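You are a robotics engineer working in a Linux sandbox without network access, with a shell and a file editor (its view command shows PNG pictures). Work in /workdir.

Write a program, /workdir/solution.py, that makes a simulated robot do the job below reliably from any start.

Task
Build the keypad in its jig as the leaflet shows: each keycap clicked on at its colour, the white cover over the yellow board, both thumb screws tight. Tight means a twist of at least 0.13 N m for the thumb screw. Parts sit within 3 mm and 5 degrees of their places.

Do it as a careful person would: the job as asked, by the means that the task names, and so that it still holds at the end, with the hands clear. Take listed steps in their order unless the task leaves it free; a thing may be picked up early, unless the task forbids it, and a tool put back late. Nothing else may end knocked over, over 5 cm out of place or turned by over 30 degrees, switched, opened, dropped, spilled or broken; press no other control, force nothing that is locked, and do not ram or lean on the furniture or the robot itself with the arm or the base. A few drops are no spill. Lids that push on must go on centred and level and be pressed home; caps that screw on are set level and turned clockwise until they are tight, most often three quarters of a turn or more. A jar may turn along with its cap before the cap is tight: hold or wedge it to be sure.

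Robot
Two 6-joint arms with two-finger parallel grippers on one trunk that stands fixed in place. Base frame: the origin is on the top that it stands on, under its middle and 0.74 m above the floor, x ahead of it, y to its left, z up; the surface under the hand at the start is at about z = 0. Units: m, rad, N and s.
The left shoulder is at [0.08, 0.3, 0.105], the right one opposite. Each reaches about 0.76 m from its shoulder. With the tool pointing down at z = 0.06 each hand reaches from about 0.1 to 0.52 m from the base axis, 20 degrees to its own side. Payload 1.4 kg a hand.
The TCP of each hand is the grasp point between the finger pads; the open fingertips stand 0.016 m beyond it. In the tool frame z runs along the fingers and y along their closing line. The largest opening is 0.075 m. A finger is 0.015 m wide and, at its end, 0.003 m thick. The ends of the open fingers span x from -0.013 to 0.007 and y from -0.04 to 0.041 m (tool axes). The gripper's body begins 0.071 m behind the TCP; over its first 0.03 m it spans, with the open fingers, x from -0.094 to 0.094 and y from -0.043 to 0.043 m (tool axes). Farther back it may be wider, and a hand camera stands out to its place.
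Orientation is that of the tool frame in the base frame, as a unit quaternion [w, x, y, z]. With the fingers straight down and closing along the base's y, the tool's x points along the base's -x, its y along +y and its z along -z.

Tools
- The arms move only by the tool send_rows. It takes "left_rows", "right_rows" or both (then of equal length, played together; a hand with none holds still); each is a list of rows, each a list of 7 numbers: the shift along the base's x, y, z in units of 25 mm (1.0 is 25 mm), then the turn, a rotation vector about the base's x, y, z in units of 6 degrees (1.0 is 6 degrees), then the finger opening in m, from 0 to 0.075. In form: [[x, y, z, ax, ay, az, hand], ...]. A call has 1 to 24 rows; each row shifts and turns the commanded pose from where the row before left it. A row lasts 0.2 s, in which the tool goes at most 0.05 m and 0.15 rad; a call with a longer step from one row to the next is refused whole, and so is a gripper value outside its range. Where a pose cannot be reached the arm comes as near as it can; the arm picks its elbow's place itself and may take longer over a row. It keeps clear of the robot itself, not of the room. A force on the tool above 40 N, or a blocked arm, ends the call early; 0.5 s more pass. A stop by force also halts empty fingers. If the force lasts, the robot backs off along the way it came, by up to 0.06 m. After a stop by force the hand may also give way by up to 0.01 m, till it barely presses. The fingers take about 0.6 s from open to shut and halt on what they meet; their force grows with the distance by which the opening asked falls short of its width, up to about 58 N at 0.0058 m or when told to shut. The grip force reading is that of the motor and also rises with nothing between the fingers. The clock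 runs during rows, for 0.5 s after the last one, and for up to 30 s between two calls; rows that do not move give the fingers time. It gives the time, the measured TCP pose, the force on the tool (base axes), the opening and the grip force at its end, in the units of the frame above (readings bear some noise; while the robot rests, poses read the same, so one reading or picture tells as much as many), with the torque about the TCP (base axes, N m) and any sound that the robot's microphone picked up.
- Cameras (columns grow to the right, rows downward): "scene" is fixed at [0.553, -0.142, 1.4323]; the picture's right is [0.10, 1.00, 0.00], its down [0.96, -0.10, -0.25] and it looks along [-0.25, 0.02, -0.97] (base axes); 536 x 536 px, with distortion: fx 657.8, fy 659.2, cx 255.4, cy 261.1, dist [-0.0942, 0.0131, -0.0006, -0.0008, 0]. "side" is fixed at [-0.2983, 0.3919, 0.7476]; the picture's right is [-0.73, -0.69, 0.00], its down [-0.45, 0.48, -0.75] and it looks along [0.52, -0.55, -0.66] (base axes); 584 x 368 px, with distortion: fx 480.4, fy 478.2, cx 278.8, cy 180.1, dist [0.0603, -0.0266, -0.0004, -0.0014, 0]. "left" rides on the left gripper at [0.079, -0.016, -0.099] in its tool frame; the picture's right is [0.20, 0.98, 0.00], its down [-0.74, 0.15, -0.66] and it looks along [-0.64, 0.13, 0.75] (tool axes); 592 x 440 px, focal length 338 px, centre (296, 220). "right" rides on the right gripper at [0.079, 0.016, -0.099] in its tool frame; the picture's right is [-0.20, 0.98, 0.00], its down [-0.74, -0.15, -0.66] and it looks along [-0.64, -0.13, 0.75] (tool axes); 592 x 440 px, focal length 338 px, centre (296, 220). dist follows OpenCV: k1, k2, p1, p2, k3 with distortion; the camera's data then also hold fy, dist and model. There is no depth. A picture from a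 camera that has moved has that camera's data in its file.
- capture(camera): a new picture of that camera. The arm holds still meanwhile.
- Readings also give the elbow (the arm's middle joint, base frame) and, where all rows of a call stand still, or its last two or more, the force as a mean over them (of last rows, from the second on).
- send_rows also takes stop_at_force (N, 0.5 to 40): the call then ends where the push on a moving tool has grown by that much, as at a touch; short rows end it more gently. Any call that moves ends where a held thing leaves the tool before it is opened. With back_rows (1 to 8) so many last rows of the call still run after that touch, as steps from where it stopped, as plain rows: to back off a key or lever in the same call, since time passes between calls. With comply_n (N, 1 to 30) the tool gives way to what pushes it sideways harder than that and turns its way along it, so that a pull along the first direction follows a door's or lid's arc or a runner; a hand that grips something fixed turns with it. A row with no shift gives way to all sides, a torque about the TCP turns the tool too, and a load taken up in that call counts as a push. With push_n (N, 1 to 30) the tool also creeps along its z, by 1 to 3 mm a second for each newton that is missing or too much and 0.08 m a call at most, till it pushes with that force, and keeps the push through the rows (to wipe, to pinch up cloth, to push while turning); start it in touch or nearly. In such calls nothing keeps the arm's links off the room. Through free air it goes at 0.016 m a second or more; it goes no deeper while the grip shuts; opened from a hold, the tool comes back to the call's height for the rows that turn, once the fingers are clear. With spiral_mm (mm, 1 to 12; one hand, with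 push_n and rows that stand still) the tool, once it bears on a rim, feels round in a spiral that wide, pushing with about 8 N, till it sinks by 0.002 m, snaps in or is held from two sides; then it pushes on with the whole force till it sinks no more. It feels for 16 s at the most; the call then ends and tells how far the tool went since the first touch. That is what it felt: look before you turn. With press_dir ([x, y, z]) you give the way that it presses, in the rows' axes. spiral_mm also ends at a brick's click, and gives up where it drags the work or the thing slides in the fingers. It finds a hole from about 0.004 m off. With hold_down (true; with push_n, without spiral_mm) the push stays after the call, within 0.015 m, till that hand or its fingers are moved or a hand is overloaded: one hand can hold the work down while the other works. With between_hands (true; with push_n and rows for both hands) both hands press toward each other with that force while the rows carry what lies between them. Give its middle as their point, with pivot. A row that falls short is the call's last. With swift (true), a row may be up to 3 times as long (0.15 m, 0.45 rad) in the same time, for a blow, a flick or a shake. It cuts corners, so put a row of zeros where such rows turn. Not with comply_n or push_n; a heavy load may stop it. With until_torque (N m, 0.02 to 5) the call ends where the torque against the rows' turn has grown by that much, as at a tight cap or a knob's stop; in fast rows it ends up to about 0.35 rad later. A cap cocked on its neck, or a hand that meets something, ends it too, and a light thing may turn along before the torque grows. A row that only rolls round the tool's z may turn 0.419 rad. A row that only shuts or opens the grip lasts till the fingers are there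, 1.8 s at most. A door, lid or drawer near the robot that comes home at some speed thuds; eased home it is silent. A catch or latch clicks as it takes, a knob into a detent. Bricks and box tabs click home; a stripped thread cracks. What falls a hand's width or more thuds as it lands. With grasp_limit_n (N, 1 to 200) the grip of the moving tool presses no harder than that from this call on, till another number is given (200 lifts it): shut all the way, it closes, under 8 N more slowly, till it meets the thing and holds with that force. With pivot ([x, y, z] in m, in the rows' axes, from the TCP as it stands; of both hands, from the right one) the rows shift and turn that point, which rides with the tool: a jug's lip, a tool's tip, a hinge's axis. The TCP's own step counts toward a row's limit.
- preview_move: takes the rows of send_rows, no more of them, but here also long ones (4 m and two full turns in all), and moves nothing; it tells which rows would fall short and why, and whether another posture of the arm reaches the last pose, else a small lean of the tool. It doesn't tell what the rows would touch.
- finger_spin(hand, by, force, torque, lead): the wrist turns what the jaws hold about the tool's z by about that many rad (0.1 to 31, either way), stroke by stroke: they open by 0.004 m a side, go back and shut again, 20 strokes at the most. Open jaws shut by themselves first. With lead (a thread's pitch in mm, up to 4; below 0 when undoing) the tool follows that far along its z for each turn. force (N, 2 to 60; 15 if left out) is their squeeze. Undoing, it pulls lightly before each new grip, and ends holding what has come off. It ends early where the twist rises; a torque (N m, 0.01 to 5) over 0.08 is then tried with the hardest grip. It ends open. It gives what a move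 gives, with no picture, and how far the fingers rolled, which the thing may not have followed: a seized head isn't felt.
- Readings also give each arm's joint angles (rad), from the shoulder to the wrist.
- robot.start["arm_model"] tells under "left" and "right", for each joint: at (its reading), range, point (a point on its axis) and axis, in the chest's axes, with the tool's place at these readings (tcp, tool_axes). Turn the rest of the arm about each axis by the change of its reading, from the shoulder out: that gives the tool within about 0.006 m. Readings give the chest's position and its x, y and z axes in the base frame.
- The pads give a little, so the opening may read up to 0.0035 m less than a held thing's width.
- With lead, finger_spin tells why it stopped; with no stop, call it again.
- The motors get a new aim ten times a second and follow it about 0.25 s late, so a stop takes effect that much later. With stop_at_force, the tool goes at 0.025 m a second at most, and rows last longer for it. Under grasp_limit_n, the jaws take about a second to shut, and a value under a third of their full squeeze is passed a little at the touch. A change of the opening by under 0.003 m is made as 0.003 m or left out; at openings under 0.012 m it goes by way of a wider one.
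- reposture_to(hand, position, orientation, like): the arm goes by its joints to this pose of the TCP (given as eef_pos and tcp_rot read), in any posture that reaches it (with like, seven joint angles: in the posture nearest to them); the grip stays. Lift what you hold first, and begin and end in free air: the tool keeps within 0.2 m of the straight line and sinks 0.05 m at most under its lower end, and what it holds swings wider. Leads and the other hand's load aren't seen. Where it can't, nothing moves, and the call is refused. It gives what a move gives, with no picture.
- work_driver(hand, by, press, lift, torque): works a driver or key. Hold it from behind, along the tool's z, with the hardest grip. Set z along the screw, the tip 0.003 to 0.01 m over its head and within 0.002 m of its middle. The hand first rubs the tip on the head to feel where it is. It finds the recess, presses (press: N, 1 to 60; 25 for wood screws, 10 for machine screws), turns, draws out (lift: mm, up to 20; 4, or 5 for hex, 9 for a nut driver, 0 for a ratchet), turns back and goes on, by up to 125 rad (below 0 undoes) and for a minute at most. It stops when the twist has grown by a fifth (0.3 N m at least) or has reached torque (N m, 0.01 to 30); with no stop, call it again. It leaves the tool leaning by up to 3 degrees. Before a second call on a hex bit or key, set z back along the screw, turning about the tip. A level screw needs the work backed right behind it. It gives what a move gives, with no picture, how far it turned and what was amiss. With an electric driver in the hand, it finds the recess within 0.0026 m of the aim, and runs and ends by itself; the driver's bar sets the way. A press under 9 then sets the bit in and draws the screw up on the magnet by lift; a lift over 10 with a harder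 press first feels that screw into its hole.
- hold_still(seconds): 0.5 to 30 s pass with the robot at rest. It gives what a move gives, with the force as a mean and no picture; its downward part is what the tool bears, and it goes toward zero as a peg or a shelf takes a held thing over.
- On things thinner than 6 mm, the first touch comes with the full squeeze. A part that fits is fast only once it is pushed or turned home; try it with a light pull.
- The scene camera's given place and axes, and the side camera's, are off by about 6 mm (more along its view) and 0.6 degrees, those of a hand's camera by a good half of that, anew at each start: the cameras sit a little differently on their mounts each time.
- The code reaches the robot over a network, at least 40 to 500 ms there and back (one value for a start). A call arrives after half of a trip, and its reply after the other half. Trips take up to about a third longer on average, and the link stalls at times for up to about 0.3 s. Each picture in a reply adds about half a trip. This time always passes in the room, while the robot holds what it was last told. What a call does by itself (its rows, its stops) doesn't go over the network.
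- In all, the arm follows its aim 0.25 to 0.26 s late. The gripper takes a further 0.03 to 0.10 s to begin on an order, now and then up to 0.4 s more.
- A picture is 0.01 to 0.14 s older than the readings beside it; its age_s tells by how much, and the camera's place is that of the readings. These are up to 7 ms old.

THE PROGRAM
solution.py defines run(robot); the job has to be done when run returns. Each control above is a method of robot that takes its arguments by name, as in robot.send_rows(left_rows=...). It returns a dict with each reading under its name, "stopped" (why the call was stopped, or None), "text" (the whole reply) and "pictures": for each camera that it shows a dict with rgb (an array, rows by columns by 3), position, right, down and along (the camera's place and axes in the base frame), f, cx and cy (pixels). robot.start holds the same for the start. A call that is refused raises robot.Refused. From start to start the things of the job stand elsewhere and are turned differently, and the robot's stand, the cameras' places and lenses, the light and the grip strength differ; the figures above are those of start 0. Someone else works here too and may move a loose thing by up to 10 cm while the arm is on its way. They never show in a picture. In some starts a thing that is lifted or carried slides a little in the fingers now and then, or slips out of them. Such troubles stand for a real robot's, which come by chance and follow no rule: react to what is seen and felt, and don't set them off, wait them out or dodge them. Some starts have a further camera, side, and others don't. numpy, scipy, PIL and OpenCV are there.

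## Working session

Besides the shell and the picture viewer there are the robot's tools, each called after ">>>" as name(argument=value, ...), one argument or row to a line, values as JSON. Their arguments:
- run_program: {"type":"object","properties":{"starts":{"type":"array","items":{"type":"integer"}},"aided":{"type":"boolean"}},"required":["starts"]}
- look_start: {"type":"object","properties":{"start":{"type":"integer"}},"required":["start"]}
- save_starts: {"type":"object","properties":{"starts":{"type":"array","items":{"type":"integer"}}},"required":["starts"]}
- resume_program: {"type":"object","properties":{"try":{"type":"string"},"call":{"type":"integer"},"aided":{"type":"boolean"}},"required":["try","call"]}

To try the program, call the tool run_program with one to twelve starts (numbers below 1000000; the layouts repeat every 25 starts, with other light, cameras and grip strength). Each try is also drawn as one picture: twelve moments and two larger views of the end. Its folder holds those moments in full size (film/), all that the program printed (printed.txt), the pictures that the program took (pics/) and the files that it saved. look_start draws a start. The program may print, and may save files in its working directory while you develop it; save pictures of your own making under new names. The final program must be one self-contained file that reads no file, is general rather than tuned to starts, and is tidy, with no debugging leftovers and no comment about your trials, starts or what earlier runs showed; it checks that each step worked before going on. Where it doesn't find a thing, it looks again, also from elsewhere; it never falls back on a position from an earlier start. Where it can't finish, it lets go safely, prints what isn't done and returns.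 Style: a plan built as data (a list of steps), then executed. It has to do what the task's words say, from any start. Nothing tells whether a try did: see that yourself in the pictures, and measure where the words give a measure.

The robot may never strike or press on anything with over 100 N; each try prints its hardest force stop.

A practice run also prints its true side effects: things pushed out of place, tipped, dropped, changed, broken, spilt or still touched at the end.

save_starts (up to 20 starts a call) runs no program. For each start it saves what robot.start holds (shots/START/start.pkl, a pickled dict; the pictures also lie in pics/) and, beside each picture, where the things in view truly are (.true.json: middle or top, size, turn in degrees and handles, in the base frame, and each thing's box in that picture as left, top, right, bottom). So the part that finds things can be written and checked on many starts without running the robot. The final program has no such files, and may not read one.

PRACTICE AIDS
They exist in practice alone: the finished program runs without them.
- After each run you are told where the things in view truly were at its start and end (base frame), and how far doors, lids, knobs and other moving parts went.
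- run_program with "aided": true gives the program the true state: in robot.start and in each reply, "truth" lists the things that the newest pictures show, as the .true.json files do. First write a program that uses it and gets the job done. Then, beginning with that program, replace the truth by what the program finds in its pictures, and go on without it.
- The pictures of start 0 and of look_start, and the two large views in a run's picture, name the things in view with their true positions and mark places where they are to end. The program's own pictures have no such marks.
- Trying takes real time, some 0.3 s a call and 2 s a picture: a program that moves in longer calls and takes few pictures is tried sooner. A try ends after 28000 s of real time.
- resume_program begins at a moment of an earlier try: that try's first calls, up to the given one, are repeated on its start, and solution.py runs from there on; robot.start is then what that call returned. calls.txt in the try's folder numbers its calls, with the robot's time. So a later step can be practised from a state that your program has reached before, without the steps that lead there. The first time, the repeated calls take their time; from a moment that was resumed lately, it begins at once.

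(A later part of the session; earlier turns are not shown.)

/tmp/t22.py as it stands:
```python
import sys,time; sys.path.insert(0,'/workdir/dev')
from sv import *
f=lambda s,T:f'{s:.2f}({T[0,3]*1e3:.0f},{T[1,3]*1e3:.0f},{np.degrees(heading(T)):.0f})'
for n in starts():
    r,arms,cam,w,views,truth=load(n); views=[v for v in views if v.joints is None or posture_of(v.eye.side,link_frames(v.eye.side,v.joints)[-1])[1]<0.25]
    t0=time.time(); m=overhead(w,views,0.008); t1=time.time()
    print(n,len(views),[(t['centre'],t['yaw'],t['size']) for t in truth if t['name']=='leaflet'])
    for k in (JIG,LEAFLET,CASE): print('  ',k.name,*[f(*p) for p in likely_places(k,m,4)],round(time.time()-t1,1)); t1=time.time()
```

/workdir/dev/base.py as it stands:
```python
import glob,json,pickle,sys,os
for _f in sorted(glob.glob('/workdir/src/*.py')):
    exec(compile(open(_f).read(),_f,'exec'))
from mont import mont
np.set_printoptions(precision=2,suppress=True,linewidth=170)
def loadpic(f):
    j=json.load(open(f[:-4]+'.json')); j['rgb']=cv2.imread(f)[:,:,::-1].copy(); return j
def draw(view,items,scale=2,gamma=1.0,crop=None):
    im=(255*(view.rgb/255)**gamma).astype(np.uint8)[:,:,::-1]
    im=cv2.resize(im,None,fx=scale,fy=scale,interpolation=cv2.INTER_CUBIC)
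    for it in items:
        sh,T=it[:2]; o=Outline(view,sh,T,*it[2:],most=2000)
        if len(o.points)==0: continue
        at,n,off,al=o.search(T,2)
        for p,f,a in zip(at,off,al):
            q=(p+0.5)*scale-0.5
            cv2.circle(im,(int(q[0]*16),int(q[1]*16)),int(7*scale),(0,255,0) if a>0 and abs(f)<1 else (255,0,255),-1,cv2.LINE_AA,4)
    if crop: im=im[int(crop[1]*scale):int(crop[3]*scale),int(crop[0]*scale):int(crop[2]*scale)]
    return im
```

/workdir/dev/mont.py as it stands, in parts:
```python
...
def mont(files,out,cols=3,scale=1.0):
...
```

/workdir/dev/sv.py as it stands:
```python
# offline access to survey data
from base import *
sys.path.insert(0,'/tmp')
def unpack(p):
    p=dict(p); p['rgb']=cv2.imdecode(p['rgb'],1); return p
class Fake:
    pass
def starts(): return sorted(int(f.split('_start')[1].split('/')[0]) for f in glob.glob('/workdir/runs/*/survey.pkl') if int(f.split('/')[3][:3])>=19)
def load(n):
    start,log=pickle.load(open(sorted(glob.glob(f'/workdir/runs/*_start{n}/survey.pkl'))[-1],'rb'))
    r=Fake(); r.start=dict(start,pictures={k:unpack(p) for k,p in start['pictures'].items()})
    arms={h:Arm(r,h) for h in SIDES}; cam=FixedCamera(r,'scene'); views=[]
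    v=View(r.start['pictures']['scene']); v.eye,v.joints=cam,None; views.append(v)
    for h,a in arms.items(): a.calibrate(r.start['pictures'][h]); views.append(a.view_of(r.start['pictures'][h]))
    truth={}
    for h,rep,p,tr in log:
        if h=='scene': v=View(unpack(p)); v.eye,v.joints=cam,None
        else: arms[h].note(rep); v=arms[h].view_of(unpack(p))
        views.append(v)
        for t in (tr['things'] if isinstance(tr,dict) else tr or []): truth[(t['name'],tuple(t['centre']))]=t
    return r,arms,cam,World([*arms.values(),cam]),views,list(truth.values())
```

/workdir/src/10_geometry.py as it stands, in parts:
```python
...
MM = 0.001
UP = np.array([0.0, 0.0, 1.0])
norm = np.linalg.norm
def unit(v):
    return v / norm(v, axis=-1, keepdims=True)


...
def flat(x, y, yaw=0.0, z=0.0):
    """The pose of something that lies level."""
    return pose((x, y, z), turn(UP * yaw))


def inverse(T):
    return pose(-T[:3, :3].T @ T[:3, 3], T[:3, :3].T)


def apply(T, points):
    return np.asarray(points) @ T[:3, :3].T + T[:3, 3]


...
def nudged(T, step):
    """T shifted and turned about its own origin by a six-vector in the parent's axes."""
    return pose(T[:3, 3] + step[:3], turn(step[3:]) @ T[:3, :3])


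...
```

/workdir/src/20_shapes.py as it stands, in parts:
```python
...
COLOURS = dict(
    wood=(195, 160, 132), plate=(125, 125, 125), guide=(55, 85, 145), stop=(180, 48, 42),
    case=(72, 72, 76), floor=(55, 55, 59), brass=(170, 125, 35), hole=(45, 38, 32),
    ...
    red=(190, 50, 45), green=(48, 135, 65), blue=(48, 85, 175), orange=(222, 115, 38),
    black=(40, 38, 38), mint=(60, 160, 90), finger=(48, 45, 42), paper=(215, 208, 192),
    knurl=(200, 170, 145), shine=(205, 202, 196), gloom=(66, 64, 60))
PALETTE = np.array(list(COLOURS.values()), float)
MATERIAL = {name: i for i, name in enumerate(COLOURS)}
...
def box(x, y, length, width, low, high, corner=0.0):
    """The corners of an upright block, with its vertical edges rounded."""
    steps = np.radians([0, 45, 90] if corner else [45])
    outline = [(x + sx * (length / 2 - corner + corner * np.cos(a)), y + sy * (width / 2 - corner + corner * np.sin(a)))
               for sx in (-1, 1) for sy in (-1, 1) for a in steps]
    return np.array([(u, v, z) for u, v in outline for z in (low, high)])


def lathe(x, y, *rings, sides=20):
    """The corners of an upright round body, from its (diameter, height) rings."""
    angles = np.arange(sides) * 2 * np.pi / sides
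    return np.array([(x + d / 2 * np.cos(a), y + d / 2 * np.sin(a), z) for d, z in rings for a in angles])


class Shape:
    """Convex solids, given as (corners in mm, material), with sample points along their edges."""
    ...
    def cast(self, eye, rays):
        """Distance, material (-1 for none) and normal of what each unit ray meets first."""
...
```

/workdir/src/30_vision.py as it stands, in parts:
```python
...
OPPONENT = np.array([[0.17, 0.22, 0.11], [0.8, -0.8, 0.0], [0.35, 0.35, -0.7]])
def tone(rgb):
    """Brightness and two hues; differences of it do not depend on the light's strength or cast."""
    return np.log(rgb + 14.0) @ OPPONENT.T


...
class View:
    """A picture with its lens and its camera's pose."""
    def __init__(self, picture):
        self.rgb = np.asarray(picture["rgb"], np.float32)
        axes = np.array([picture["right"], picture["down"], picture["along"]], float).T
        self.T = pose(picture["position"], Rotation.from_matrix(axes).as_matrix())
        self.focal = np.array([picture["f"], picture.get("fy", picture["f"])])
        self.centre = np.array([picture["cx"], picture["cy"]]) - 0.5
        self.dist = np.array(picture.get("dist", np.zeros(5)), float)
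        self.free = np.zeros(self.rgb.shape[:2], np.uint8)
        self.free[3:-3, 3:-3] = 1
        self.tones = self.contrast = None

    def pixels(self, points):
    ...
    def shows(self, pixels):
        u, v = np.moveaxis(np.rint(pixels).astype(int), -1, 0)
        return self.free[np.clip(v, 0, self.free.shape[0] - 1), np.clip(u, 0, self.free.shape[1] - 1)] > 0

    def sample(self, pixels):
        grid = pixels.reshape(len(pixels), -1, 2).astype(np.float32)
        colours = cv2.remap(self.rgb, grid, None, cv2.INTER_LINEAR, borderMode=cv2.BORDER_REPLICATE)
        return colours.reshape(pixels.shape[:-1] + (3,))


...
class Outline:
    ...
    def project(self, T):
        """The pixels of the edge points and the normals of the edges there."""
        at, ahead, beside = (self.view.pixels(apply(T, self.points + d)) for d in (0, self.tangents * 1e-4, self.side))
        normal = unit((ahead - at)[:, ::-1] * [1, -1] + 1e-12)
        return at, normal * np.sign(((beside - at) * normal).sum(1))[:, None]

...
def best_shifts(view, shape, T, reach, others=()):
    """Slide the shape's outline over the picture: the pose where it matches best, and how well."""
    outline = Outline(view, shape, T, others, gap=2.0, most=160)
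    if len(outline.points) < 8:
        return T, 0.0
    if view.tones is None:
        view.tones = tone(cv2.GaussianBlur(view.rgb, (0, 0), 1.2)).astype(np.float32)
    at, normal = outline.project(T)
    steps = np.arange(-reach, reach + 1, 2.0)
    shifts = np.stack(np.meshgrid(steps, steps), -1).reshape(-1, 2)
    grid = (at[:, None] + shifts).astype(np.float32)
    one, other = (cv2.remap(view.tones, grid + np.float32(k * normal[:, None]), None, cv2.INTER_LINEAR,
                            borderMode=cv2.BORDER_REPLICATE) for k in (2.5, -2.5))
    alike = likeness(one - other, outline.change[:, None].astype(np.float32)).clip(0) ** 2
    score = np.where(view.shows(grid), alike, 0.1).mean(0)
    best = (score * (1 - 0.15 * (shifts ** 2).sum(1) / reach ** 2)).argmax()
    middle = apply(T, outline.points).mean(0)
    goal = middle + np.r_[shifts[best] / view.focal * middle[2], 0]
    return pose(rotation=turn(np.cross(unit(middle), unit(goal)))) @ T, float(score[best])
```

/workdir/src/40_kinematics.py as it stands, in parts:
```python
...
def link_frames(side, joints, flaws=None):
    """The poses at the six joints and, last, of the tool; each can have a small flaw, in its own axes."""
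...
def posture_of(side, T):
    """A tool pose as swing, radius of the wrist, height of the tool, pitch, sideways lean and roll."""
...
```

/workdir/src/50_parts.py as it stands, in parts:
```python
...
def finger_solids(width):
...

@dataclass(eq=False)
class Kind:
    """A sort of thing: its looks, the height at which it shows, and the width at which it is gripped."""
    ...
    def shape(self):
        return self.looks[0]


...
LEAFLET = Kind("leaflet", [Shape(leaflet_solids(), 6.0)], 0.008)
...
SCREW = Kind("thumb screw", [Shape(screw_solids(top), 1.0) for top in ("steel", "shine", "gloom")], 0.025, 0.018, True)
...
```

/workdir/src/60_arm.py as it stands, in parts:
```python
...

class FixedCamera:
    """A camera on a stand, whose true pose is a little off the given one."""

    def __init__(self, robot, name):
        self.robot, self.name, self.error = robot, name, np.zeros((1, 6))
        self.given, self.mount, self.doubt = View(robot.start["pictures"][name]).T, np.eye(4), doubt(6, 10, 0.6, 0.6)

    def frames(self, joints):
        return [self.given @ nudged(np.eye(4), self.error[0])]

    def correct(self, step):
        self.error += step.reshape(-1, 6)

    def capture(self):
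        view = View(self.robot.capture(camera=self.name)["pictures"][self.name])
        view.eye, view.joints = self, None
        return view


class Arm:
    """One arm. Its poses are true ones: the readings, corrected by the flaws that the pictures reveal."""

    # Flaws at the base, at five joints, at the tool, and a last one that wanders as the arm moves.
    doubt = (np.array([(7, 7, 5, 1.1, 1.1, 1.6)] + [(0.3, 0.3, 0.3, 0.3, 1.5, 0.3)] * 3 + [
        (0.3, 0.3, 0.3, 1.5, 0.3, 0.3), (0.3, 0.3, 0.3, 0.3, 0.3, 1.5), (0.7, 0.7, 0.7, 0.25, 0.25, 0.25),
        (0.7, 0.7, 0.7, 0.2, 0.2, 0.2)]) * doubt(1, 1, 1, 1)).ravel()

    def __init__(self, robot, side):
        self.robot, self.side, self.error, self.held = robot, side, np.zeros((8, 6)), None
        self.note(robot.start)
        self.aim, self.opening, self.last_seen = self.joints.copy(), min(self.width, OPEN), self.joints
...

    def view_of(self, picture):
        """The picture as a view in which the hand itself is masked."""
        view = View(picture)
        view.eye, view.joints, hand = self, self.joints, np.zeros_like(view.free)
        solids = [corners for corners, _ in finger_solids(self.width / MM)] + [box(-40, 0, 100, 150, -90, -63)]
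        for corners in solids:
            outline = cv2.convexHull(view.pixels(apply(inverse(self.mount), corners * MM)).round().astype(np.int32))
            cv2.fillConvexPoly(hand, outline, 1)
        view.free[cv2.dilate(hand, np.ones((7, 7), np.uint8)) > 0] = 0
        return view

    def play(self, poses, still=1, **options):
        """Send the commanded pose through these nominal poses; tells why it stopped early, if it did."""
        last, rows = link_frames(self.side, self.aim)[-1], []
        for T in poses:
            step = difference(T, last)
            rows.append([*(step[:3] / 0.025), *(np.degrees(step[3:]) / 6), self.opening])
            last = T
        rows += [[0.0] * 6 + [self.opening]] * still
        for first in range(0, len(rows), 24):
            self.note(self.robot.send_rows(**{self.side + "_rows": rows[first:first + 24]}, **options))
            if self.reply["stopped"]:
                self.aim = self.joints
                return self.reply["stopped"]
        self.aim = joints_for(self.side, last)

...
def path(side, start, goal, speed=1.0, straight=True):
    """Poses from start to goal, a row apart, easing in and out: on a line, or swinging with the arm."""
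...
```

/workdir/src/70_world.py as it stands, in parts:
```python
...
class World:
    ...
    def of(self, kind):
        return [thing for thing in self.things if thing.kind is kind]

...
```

```bash
cd /workdir; cat > src/72_search.py <<'EOF'

# ---------------------------------------------------------------- finding things on the table

CELL = 0.003
CELLS = np.stack(np.meshgrid(np.arange(-0.48, 0.75, CELL), np.arange(-0.72, 0.75, CELL), indexing="ij"), -1)
WOOD = tone(PALETTE[MATERIAL["wood"]])


def contrast(view):
    """The picture's tones, less those of the bare table nearby."""
    tones = view.tones()
    small, hue = tones[::4, ::4], WOOD[1:]
    for width in (0.08, 0.06, 0.05, 0.05):
        bare = np.exp(-0.5 * (norm(small[..., 1:] - hue, axis=-1) / width) ** 2) * view.free[::4, ::4] + 1e-9
        usual = np.average(small, (0, 1), bare)
        hue = usual[1:]
    near = cv2.GaussianBlur(np.dstack([small * bare[..., None], bare]), (0, 0), 9) + 0.02 * np.r_[usual, 1]
    return tones - cv2.resize((near[..., :3] / near[..., 3:]).astype(np.float32), tones.shape[1::-1])


class Overhead:
    """What some views show on a level plane, cell by cell, and where any of them sees the bare table."""

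    def __init__(self, world, views, level):
        points = np.dstack([CELLS, np.full(CELLS.shape[:2], level)]).astype(np.float32)
        total, self.bare = np.zeros(CELLS.shape[:2] + (7,), np.float32), np.zeros(CELLS.shape[:2], np.float32)
        for view in views:
            camera = world.camera(view)
            seen = apply(inverse(camera).astype(np.float32), points)
            pixels, far = view.pixels(seen).astype(np.float32), norm(seen, axis=-1)
            shown = view.shows(pixels) & (seen[..., 2] > 0) & (camera[2, 3] > 0.3 * far)
            for leaflet in world.of(LEAFLET):
                into = inverse(leaflet.T) @ camera
                shown[shown] = LEAFLET.shape.cast(into[:3, 3], unit(seen[shown]) @ into[:3, :3].T)[1] < 0
            values, far = cv2.remap(contrast(view), pixels, None, cv2.INTER_LINEAR)[shown], far[shown, None]
            total[shown] += np.c_[values, values ** 2, far ** 0] * (view.focal[0] / 1000) ** 2 * camera[2, 3] ** 3 / far ** 5
            self.bare[shown] = np.maximum(self.bare[shown], np.exp(-0.5 * (norm(values[:, 1:], axis=1) / 0.07) ** 2))
        self.layers = total / (total[..., 6:] + 0.02)
        for x, y, length, width in FEET:
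            self.layers[(abs(CELLS - (x, y)) < (length / 2, width / 2)).all(-1)] = 0

    def places(self, kind, most):
        """Where it looks most like this kind of thing, as (likeness, pose), best first."""
        layers, step = self.layers, 1 if kind.round else 2
        if kind is LEAFLET:
            hidden = (1 - self.bare)[..., None] * np.float32(tone(PALETTE[MATERIAL["paper"]]) - WOOD)
            layers = np.dstack([hidden, hidden ** 2, np.ones_like(self.bare)])
        layers, cells = layers if kind.round else cv2.pyrDown(layers), CELLS[::step, ::step]
        tones, around = template(kind.shape, step, 0.006 if kind.round else 0.07 if kind is LEAFLET else 0.012)
        care = np.float32([0.1 if kind is SCREW else 1, 1, 1])
        best, angle = np.zeros(cells.shape[:2], np.float32), np.zeros(cells.shape[:2])
        for degrees in range(0, 1 if kind.round else 360, 5):
            spin = cv2.getRotationMatrix2D(((len(around) - 1) / 2,) * 2, degrees, 1)
            expected, cover = (cv2.warpAffine(image, spin, around.shape) for image in (tones, around))
            power = expected ** 2 @ care
            score = 2 * sum(cv2.filter2D(layers[..., c], -1, expected[..., c] * care[c]) for c in range(3)) / (
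                cv2.filter2D(layers[..., 3:6] @ care, -1, cover) + cv2.filter2D(layers[..., 6], -1, 0.7 * power)
                + 0.3 * power.sum())
            angle[score > best] = np.radians(degrees)
            best = np.maximum(best, score)
        if kind is not LEAFLET:
            best *= cv2.blur(self.bare, (41, 41))[::step, ::step] > 0.25
        places = []
        for _ in range(most):
            cell = np.unravel_index(best.argmax(), best.shape)
            places.append((float(best[cell]), flat(*cells[cell], angle[cell])))
            best[norm(cells - cells[cell], axis=-1) < max(0.02, 0.5 * kind.shape.radius)] = 0
        return places


def template(shape, step, rim):
    """The contrast that the shape shows from above, and the cells that it and a rim of table cover."""
    size = step * int((norm(shape.corners[:, :2], axis=1).max() + rim) / CELL / step + 1)
    steps = np.arange(-size, size + 1) * CELL
    points = np.stack(np.meshgrid(steps, steps, [0.0], indexing="ij"), -1).reshape(-1, 3)
    material = shape.cast(100 * UP, unit(points - 100 * UP))[1].reshape(len(steps), -1)
    tones = np.float32((tone(PALETTE[material]) - WOOD) * (material >= 0)[..., None])
    around = np.float32(cv2.distanceTransform(np.uint8(material < 0), cv2.DIST_L2, 3) * CELL <= rim)
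    return cv2.GaussianBlur(tones, (0, 0), 0.7 * step)[::step, ::step].copy(), around[::step, ::step].copy()

EOF
python3 - <<'EOF'
p='/workdir/src/30_vision.py'; s=open(p).read()
s=s.replace("        self.tones = self.contrast = None\n","")
s=s.replace('''    if view.tones is None:
        view.tones = tone(cv2.GaussianBlur(view.rgb, (0, 0), 1.2)).astype(np.float32)
    at, normal = outline.project(T)
''','''    tones, (at, normal) = view.tones(), outline.project(T)
''').replace("cv2.remap(view.tones, grid","cv2.remap(tones, grid")
s=s.replace('np.asarray(picture["rgb"], np.float32)','np.ascontiguousarray(picture["rgb"], np.uint8)')
s=s.replace("return colours.reshape(pixels.shape[:-1] + (3,))","""return np.float32(colours).reshape(pixels.shape[:-1] + (3,))

    def tones(self):
        return cv2.transform(cv2.log(np.float32(cv2.GaussianBlur(self.rgb, (0, 0), 1.1)) + 14), OPPONENT)

    def hide(self, points):
        \"\"\"Leave out the part of the picture that these points, in the camera's axes, span.\"\"\"
        outline = cv2.convexHull(self.pixels(points).round().astype(np.int32))
        cv2.fillConvexPoly(self.free, outline, 0)
        cv2.polylines(self.free, [outline], True, 0, 6)""")
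open(p,'w').write(s)

p='/workdir/src/50_parts.py'; s=open(p).read()
s=s.replace('''@dataclass(eq=False)
class Kind''','''@dataclass(eq=False)
class Kind''')
open(p,'w').write(s)

p='/workdir/src/60_arm.py'; s=open(p).read()
a=s.index('    def view_of'); b=s.index('    def play')
s=s[:a]+'''    def view_of(self, picture):
        """The picture as a view in which the hand itself is masked."""
        view = View(picture)
        view.eye, view.joints = self, self.joints
        for corners in [corners for corners, _ in finger_solids(self.width / MM)] + [box(-40, 0, 100, 150, -90, -63)]:
            view.hide(apply(inverse(self.mount), corners * MM))
        return view

'''+s[b:]
a=s.index('class FixedCamera'); b=s.index('class Arm')
s=s[:a]+'''class FixedCamera:
    """A camera on a stand, whose true pose is a little off the given one."""

    doubt, mount = doubt(6, 10, 0.6, 0.6), np.eye(4)

    def __init__(self, robot, name, arms):
        self.robot, self.name, self.arms, self.error = robot, name, arms, np.zeros(6)
        self.given = View(robot.start["pictures"][name]).T

    def frames(self, joints):
        return [self.given @ nudged(np.eye(4), self.error)]

    def correct(self, step):
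        self.error += step

    def capture(self):
        return self.view_of(self.robot.capture(camera=self.name)["pictures"][self.name])

    def view_of(self, picture):
        """The picture as a view in which the robot is masked."""
        view = View(picture)
        view.eye, view.joints = self, None
        parts = [apply(T, corners * MM) for arm in self.arms for n, T in enumerate(arm.frames(arm.joints))
                 for corners in LINK_SOLIDS.get(n, ())]
        for corners in parts + [corners * MM for corners, _ in POLE.solids]:
            view.hide(apply(inverse(self.given), corners))
        return view


'''+s[b:]
open(p,'w').write(s)

p='/workdir/src/50_parts.py'; s=open(p).read()
s=s.rstrip('\n')+'''

# The robot's own bulk. The links' solids are in the frames at the following joints.
FEET = [(0.06, -0.3, 0.09, 0.21), (0.06, 0.3, 0.09, 0.21), (0.0, 0.0, 0.1, 0.1)]
POLE = Shape([(lathe(0, 0, (100, 0), (90, 45)), "black"), (lathe(0, 0, (50, 0), (50, 800)), "black")], 100)
LINK_SOLIDS = {2: [box(0, 0, 70, 80, -300, 40)], 3: [box(0, 0, 64, 70, -260, 35)],
               6: [box(0, 0, 64, 64, -195, -95) - (44, 0, 0), box(-40, 0, 100, 140, -95, -60),
                   box(55, 0, 100, 50, -115, -82), box(-20, 0, 50, 100, -60, 10)]}

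'''
open(p,'w').write(s)
p='/workdir/dev/sv.py'; s=open(p).read()
s=s.replace("cam=FixedCamera(r,'scene')","cam=FixedCamera(r,'scene',list(arms.values()))").replace("v=View(r.start['pictures']['scene']); v.eye,v.joints=cam,None; views.append(v)","views.append(cam.view_of(r.start['pictures']['scene']))").replace("v=View(unpack(p)); v.eye,v.joints=cam,None","v=cam.view_of(unpack(p))")
open(p,'w').write(s)
EOF
sed -i 's/m=overhead(w,views,0.008)/m=Overhead(w,views,0.008)/; s/likely_places(k,m,4)/m.places(k,3)/' /tmp/t22.py; python3 /tmp/t22.py
cat > /tmp/t23.py <<'EOF'
import sys,time; sys.path.insert(0,'/workdir/dev')
from sv import *
ims=[]
for n in (25,28,33):
    r,arms,cam,w,views,truth=load(n); v=views[0]; im=v.rgb[:,:,::-1].copy(); im[v.free==0]=im[v.free==0]*0.6+np.array([0,0,100]); ims.append(im)
mont(ims,'/tmp/v.png',3)
EOF
python3 /tmp/t23.py
```

```text
25 12 [([0.521, -0.109, 0.133], -85.0, [0.42, 0.193, 0.265])]
   jig 0.72(330,-132,-90) 0.59(330,-216,85) 0.53(378,-60,-120) 0.8
   leaflet 0.88(702,-720,0) 0.79(576,744,90) 0.73(-144,-414,-80) 1.0
   case 0.78(150,6,100) 0.68(138,78,95) 0.67(744,-492,-90) 1.2
26 12 []
   jig 0.75(282,12,-90) 0.58(738,-462,95) 0.57(222,102,-50) 0.8
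   leaflet 0.81(744,744,-100) 0.75(660,-690,-135) 0.72(-216,-264,95) 0.9
   case 0.86(96,144,25) 0.81(-78,264,100) 0.77(36,108,-150) 1.2
28 11 []
   jig 0.68(330,174,-85) 0.57(252,192,-50) 0.55(336,90,95) 0.7
   leaflet 0.77(744,744,90) 0.76(744,-570,-175) 0.76(42,-636,135) 1.0
   case 0.79(228,192,90) 0.68(234,120,-85) 0.59(282,234,-135) 1.2
29 11 [([0.597, 0.072, 0.133], -97.0, [0.42, 0.193, 0.265])]
   jig 0.69(348,174,-95) 0.63(336,90,85) 0.61(378,18,115) 0.8
   leaflet 0.76(636,-516,0) 0.74(558,-666,-80) 0.73(96,-636,-50) 0.9
   case 0.79(222,192,-105) 0.72(240,258,75) 0.72(204,126,-100) 1.1
31 12 []
   jig 0.79(336,-132,-90) 0.63(348,-312,-80) 0.61(336,-216,95) 0.8
   leaflet 0.79(690,6,-160) 0.79(564,744,90) 0.78(738,-672,-175) 1.0
   case 0.83(216,-54,-105) 0.67(198,-120,-105) 0.65(240,12,70) 1.2
33 11 [([0.595, 0.172, 0.133], -91.0, [0.42, 0.193, 0.265])]
   jig 0.70(336,168,-95) 0.60(264,132,-40) 0.57(336,84,95) 0.8
   leaflet 0.74(96,-630,130) 0.74(-288,-120,0) 0.73(582,-660,110) 0.9
   case 0.79(204,210,95) 0.69(210,138,-85) 0.65(198,282,-85) 1.1
```

View /tmp/v.png

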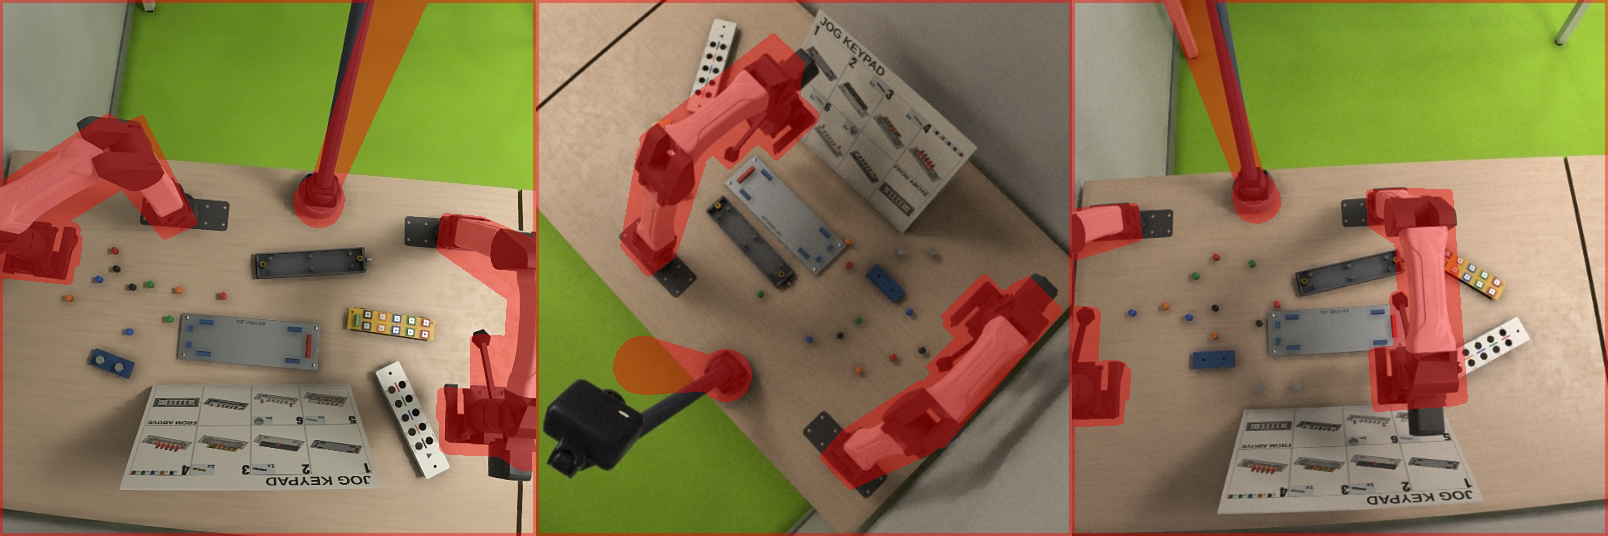

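```bash
cd /workdir; cat > /tmp/t23.py <<'EOF'
import sys,time; sys.path.insert(0,'/workdir/dev')
from sv import *
ims=[]
for n in (25,26,28,29,31,33):
    r,arms,cam,w,views,truth=load(n); views=[v for v in views if v.joints is None or posture_of(v.eye.side,link_frames(v.eye.side,v.joints)[-1])[1]<0.25]
    m=Overhead(w,views,0.008); ims.append(cv2.cvtColor(np.uint8(m.bare*255)[::-1,::-1].copy(),cv2.COLOR_GRAY2BGR))
mont(ims,'/tmp/v.png',3,0.8)
EOF
python3 /tmp/t23.py
```

```text
(no output)
```

View /tmp/v.png

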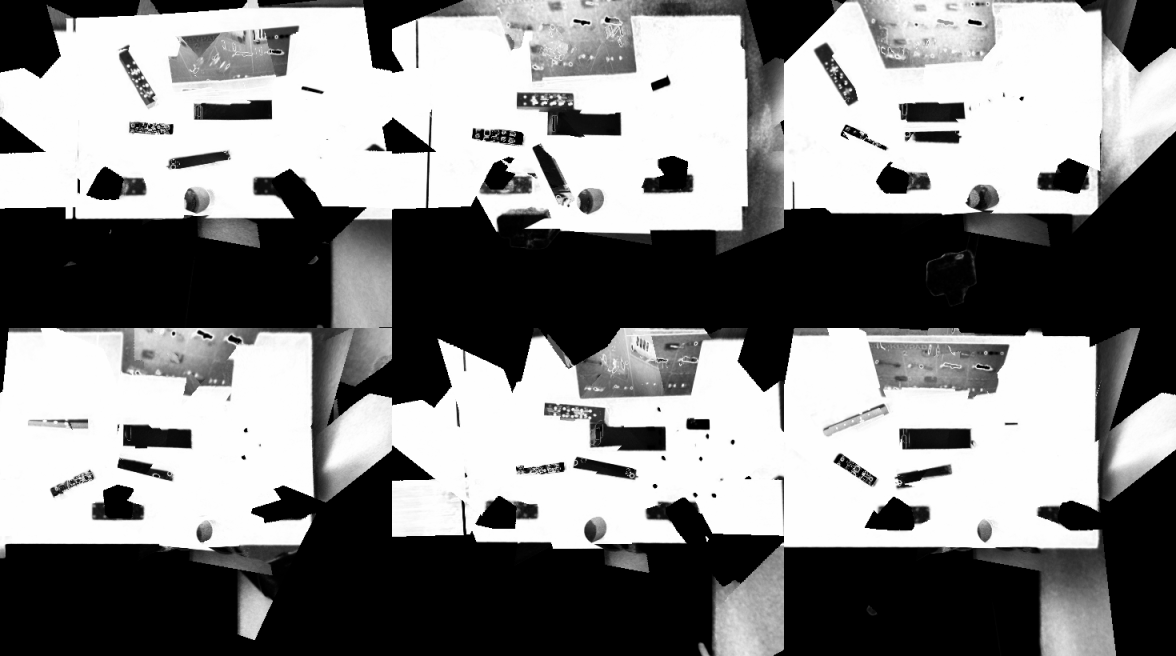

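```bash
cd /workdir; cat > /tmp/t24.py <<'EOF'
import sys,time; sys.path.insert(0,'/workdir/dev')
from sv import *
print(WOOD, tone(PALETTE[MATERIAL['paper']]))
L={25:(.521,-.109,-85),29:(.597,.072,-97),33:(.595,.172,-91),28:(.586,.165,-89)}
for n in L:
    r,arms,cam,w,views,truth=load(n); T=flat(*L[n][:2],np.radians(L[n][2]))
    for v in views[:1]+views[3:6]+views[11:14]:
        C=w.camera(v); t=v.tones(); u,vv=np.meshgrid(np.arange(0,t.shape[1],4),np.arange(0,t.shape[0],4)); rays=unit(np.stack([(u-v.centre[0])/v.focal[0],(vv-v.centre[1])/v.focal[1],u*0+1],-1)).reshape(-1,3)@C[:3,:3].T
        t=t[::4,::4].reshape(-1,3); fr=v.free[::4,::4].ravel()>0
        I=inverse(T); hit=LEAFLET.shape.cast(apply(I,C[:3,3]),rays@I[:3,:3].T)[1]>=0
        G=C[:3,3]-rays*(C[2,3]/rays[:,2:]); tb=(G[:,0]>0)&(G[:,0]<.6)&(abs(G[:,1])<.42)&~hit&fr&(rays[:,2]<0)
        print(n,getattr(v.eye,'side','scene')[0],'wood',np.median(t[tb],0),np.percentile(t[tb][:,1:].sum(1),[20,80]),'paper',np.median(t[hit&fr],0) if (hit&fr).sum()>50 else '')
EOF
python3 /tmp/t24.py
```

```text
[2.59 0.15 0.19] [2.7  0.02 0.06]
25 s wood [2.49 0.09 0.16] [0.13 0.28] paper [2.52 0.02 0.08]
25 l wood [2.64 0.1  0.16] [0.21 0.29] paper [2.63 0.03 0.08]
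25 l wood [2.59 0.1  0.16] [0.23 0.29] paper [2.53 0.03 0.08]
25 l wood [2.57 0.1  0.17] [0.21 0.29] paper [2.6  0.03 0.08]
25 r wood [2.54 0.1  0.17] [0.02 0.28] paper [2.55 0.03 0.08]
25 r wood [2.62 0.09 0.16] [0.16 0.28] paper [2.59 0.03 0.09]
25 r wood [2.52 0.09 0.16] [0.13 0.27] paper [2.53 0.03 0.08]
29 s wood [2.4  0.1  0.17] [0.23 0.27] paper [2.49 0.02 0.06]
29 r wood [2.55 0.1  0.17] [0.26 0.28] paper [2.29 0.04 0.11]
29 r wood [2.49 0.1  0.17] [0.25 0.29] paper 
29 r wood [2.55 0.1  0.17] [0.21 0.28] paper [2.37 0.03 0.09]
29 l wood [2.33 0.08 0.14] [-0.    0.26] paper [2.52 0.06 0.12]
29 l wood [2.49 0.09 0.16] [0.01 0.27] paper 
29 l wood [2.37 0.09 0.16] [0.02 0.27] paper [2.5  0.03 0.08]
33 s wood [2.43 0.13 0.18] [0.26 0.32] paper [2.49 0.05 0.08]
33 r wood [2.57 0.12 0.2 ] [0.31 0.33] paper 
33 r wood [2.54 0.12 0.2 ] [0.3  0.34] paper 
33 r wood [2.57 0.12 0.19] [0.27 0.33] paper 
33 l wood [2.38 0.12 0.17] [0.06 0.34] paper [2.57 0.07 0.11]
33 l wood [2.43 0.13 0.2 ] [0.07 0.35] paper [2.56 0.06 0.1 ]
33 l wood [2.43 0.13 0.2 ] [0.09 0.35] paper [2.59 0.06 0.1 ]
28 s wood [2.34 0.14 0.21] [0.29 0.36] paper [2.37 0.07 0.12]
28 l wood [2.39 0.14 0.22] [0.13 0.39] paper [2.53 0.08 0.15]
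28 l wood [2.44 0.15 0.24] [0.14 0.4 ] paper [2.53 0.08 0.14]
28 l wood [2.37 0.15 0.24] [0.15 0.4 ] paper [2.51 0.08 0.15]
28 r wood [2.48 0.11 0.18] [0.28 0.31] paper 
28 r wood [2.51 0.11 0.18] [0.24 0.3 ] paper 
28 r wood [2.51 0.1  0.18] [0.24 0.3 ] paper [2.49 0.04 0.1 ]
```

```bash
cd /workdir; python3 - <<'EOF'
p='/workdir/src/72_search.py'; s=open(p).read()
a=s.index('def contrast'); b=s.index('class Overhead')
s=s[:a]+'''def closeness(hues, hue, width):
    return np.exp(-0.5 * (norm(hues - hue, axis=-1) / width) ** 2)


def table_hue(views):
    """The commonest warm hue in the views of one camera."""
    hues, hue = np.vstack([view.tones()[::6, ::6, 1:][view.free[::6, ::6] > 0] for view in views]), WOOD[1:] * 1.2
    for width in (0.05, 0.04, 0.03, 0.02, 0.02):
        hue = np.average(hues, 0, closeness(hues, hue, width) + 1e-12)
    return hue


def contrast(view, hue):
    """The picture's tones, less those of the bare table nearby."""
    tones = view.tones()
    bright, bare = tones[::4, ::4, 0], closeness(tones[::4, ::4, 1:], hue, 0.035) * view.free[::4, ::4] + 1e-9
    near = (cv2.GaussianBlur(bright * bare, (0, 0), 9) + 0.02 * np.average(bright, None, bare)) / (
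        cv2.GaussianBlur(bare, (0, 0), 9) + 0.02)
    return np.float32(np.dstack([tones[..., 0] - cv2.resize(near, tones.shape[1::-1]), tones[..., 1:] - hue]))


'''+s[b:]
s=s.replace('''        for view in views:
            camera = world''','''        hues = {eye: table_hue([view for view in views if view.eye is eye]) for eye in {view.eye for view in views}}
        for view in views:
            camera = world''')
s=s.replace("contrast(view), pixels","contrast(view, hues[view.eye]), pixels").replace("np.exp(-0.5 * (norm(values[:, 1:], axis=1) / 0.07) ** 2))","closeness(values[:, 1:], 0, 0.035))")
open(p,'w').write(s)
p='/workdir/src/20_shapes.py'; s=open(p).read()
s=s.replace("wood=(195, 160, 132)","wood=(192, 163, 132)").replace("paper=(215, 208, 192)","paper=(215, 206, 185)").replace("knurl=(200, 170, 145)","knurl=(200, 170, 140)")
open(p,'w').write(s)
EOF
python3 /tmp/t22.py | grep -v case; python3 /tmp/t23.py
```

```text
25 12 [([0.521, -0.109, 0.133], -85.0, [0.42, 0.193, 0.265])]
   jig 0.74(330,-132,-90) 0.60(330,-216,85) 0.58(378,-60,-120) 0.9
   leaflet 0.93(540,-120,-85) 0.87(702,-720,0) 0.78(582,744,90) 1.1
26 12 []
   jig 0.76(282,12,-90) 0.58(714,-480,85) 0.58(702,378,-105) 0.9
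   leaflet 0.79(744,744,-80) 0.75(564,30,90) 0.73(732,570,85) 1.1
28 11 []
   jig 0.69(330,180,-85) 0.58(252,162,95) 0.58(336,96,95) 0.9
   leaflet 0.79(744,54,0) 0.79(606,180,-85) 0.77(744,744,90) 1.1
29 11 [([0.597, 0.072, 0.133], -97.0, [0.42, 0.193, 0.265])]
   jig 0.70(348,180,-95) 0.64(336,96,85) 0.61(378,24,115) 0.8
   leaflet 0.80(744,-30,0) 0.76(636,102,75) 0.71(-156,348,90) 1.0
31 12 []
   jig 0.80(336,-132,-90) 0.63(348,-306,-80) 0.62(264,-168,-40) 0.9
   leaflet 0.79(594,-174,90) 0.78(564,744,90) 0.77(738,-678,-175) 1.0
33 11 [([0.595, 0.172, 0.133], -91.0, [0.42, 0.193, 0.265])]
   jig 0.70(336,174,-95) 0.60(264,138,-40) 0.58(336,90,95) 0.8
   leaflet 0.79(600,162,85) 0.77(744,312,0) 0.73(726,30,-5) 1.0
```

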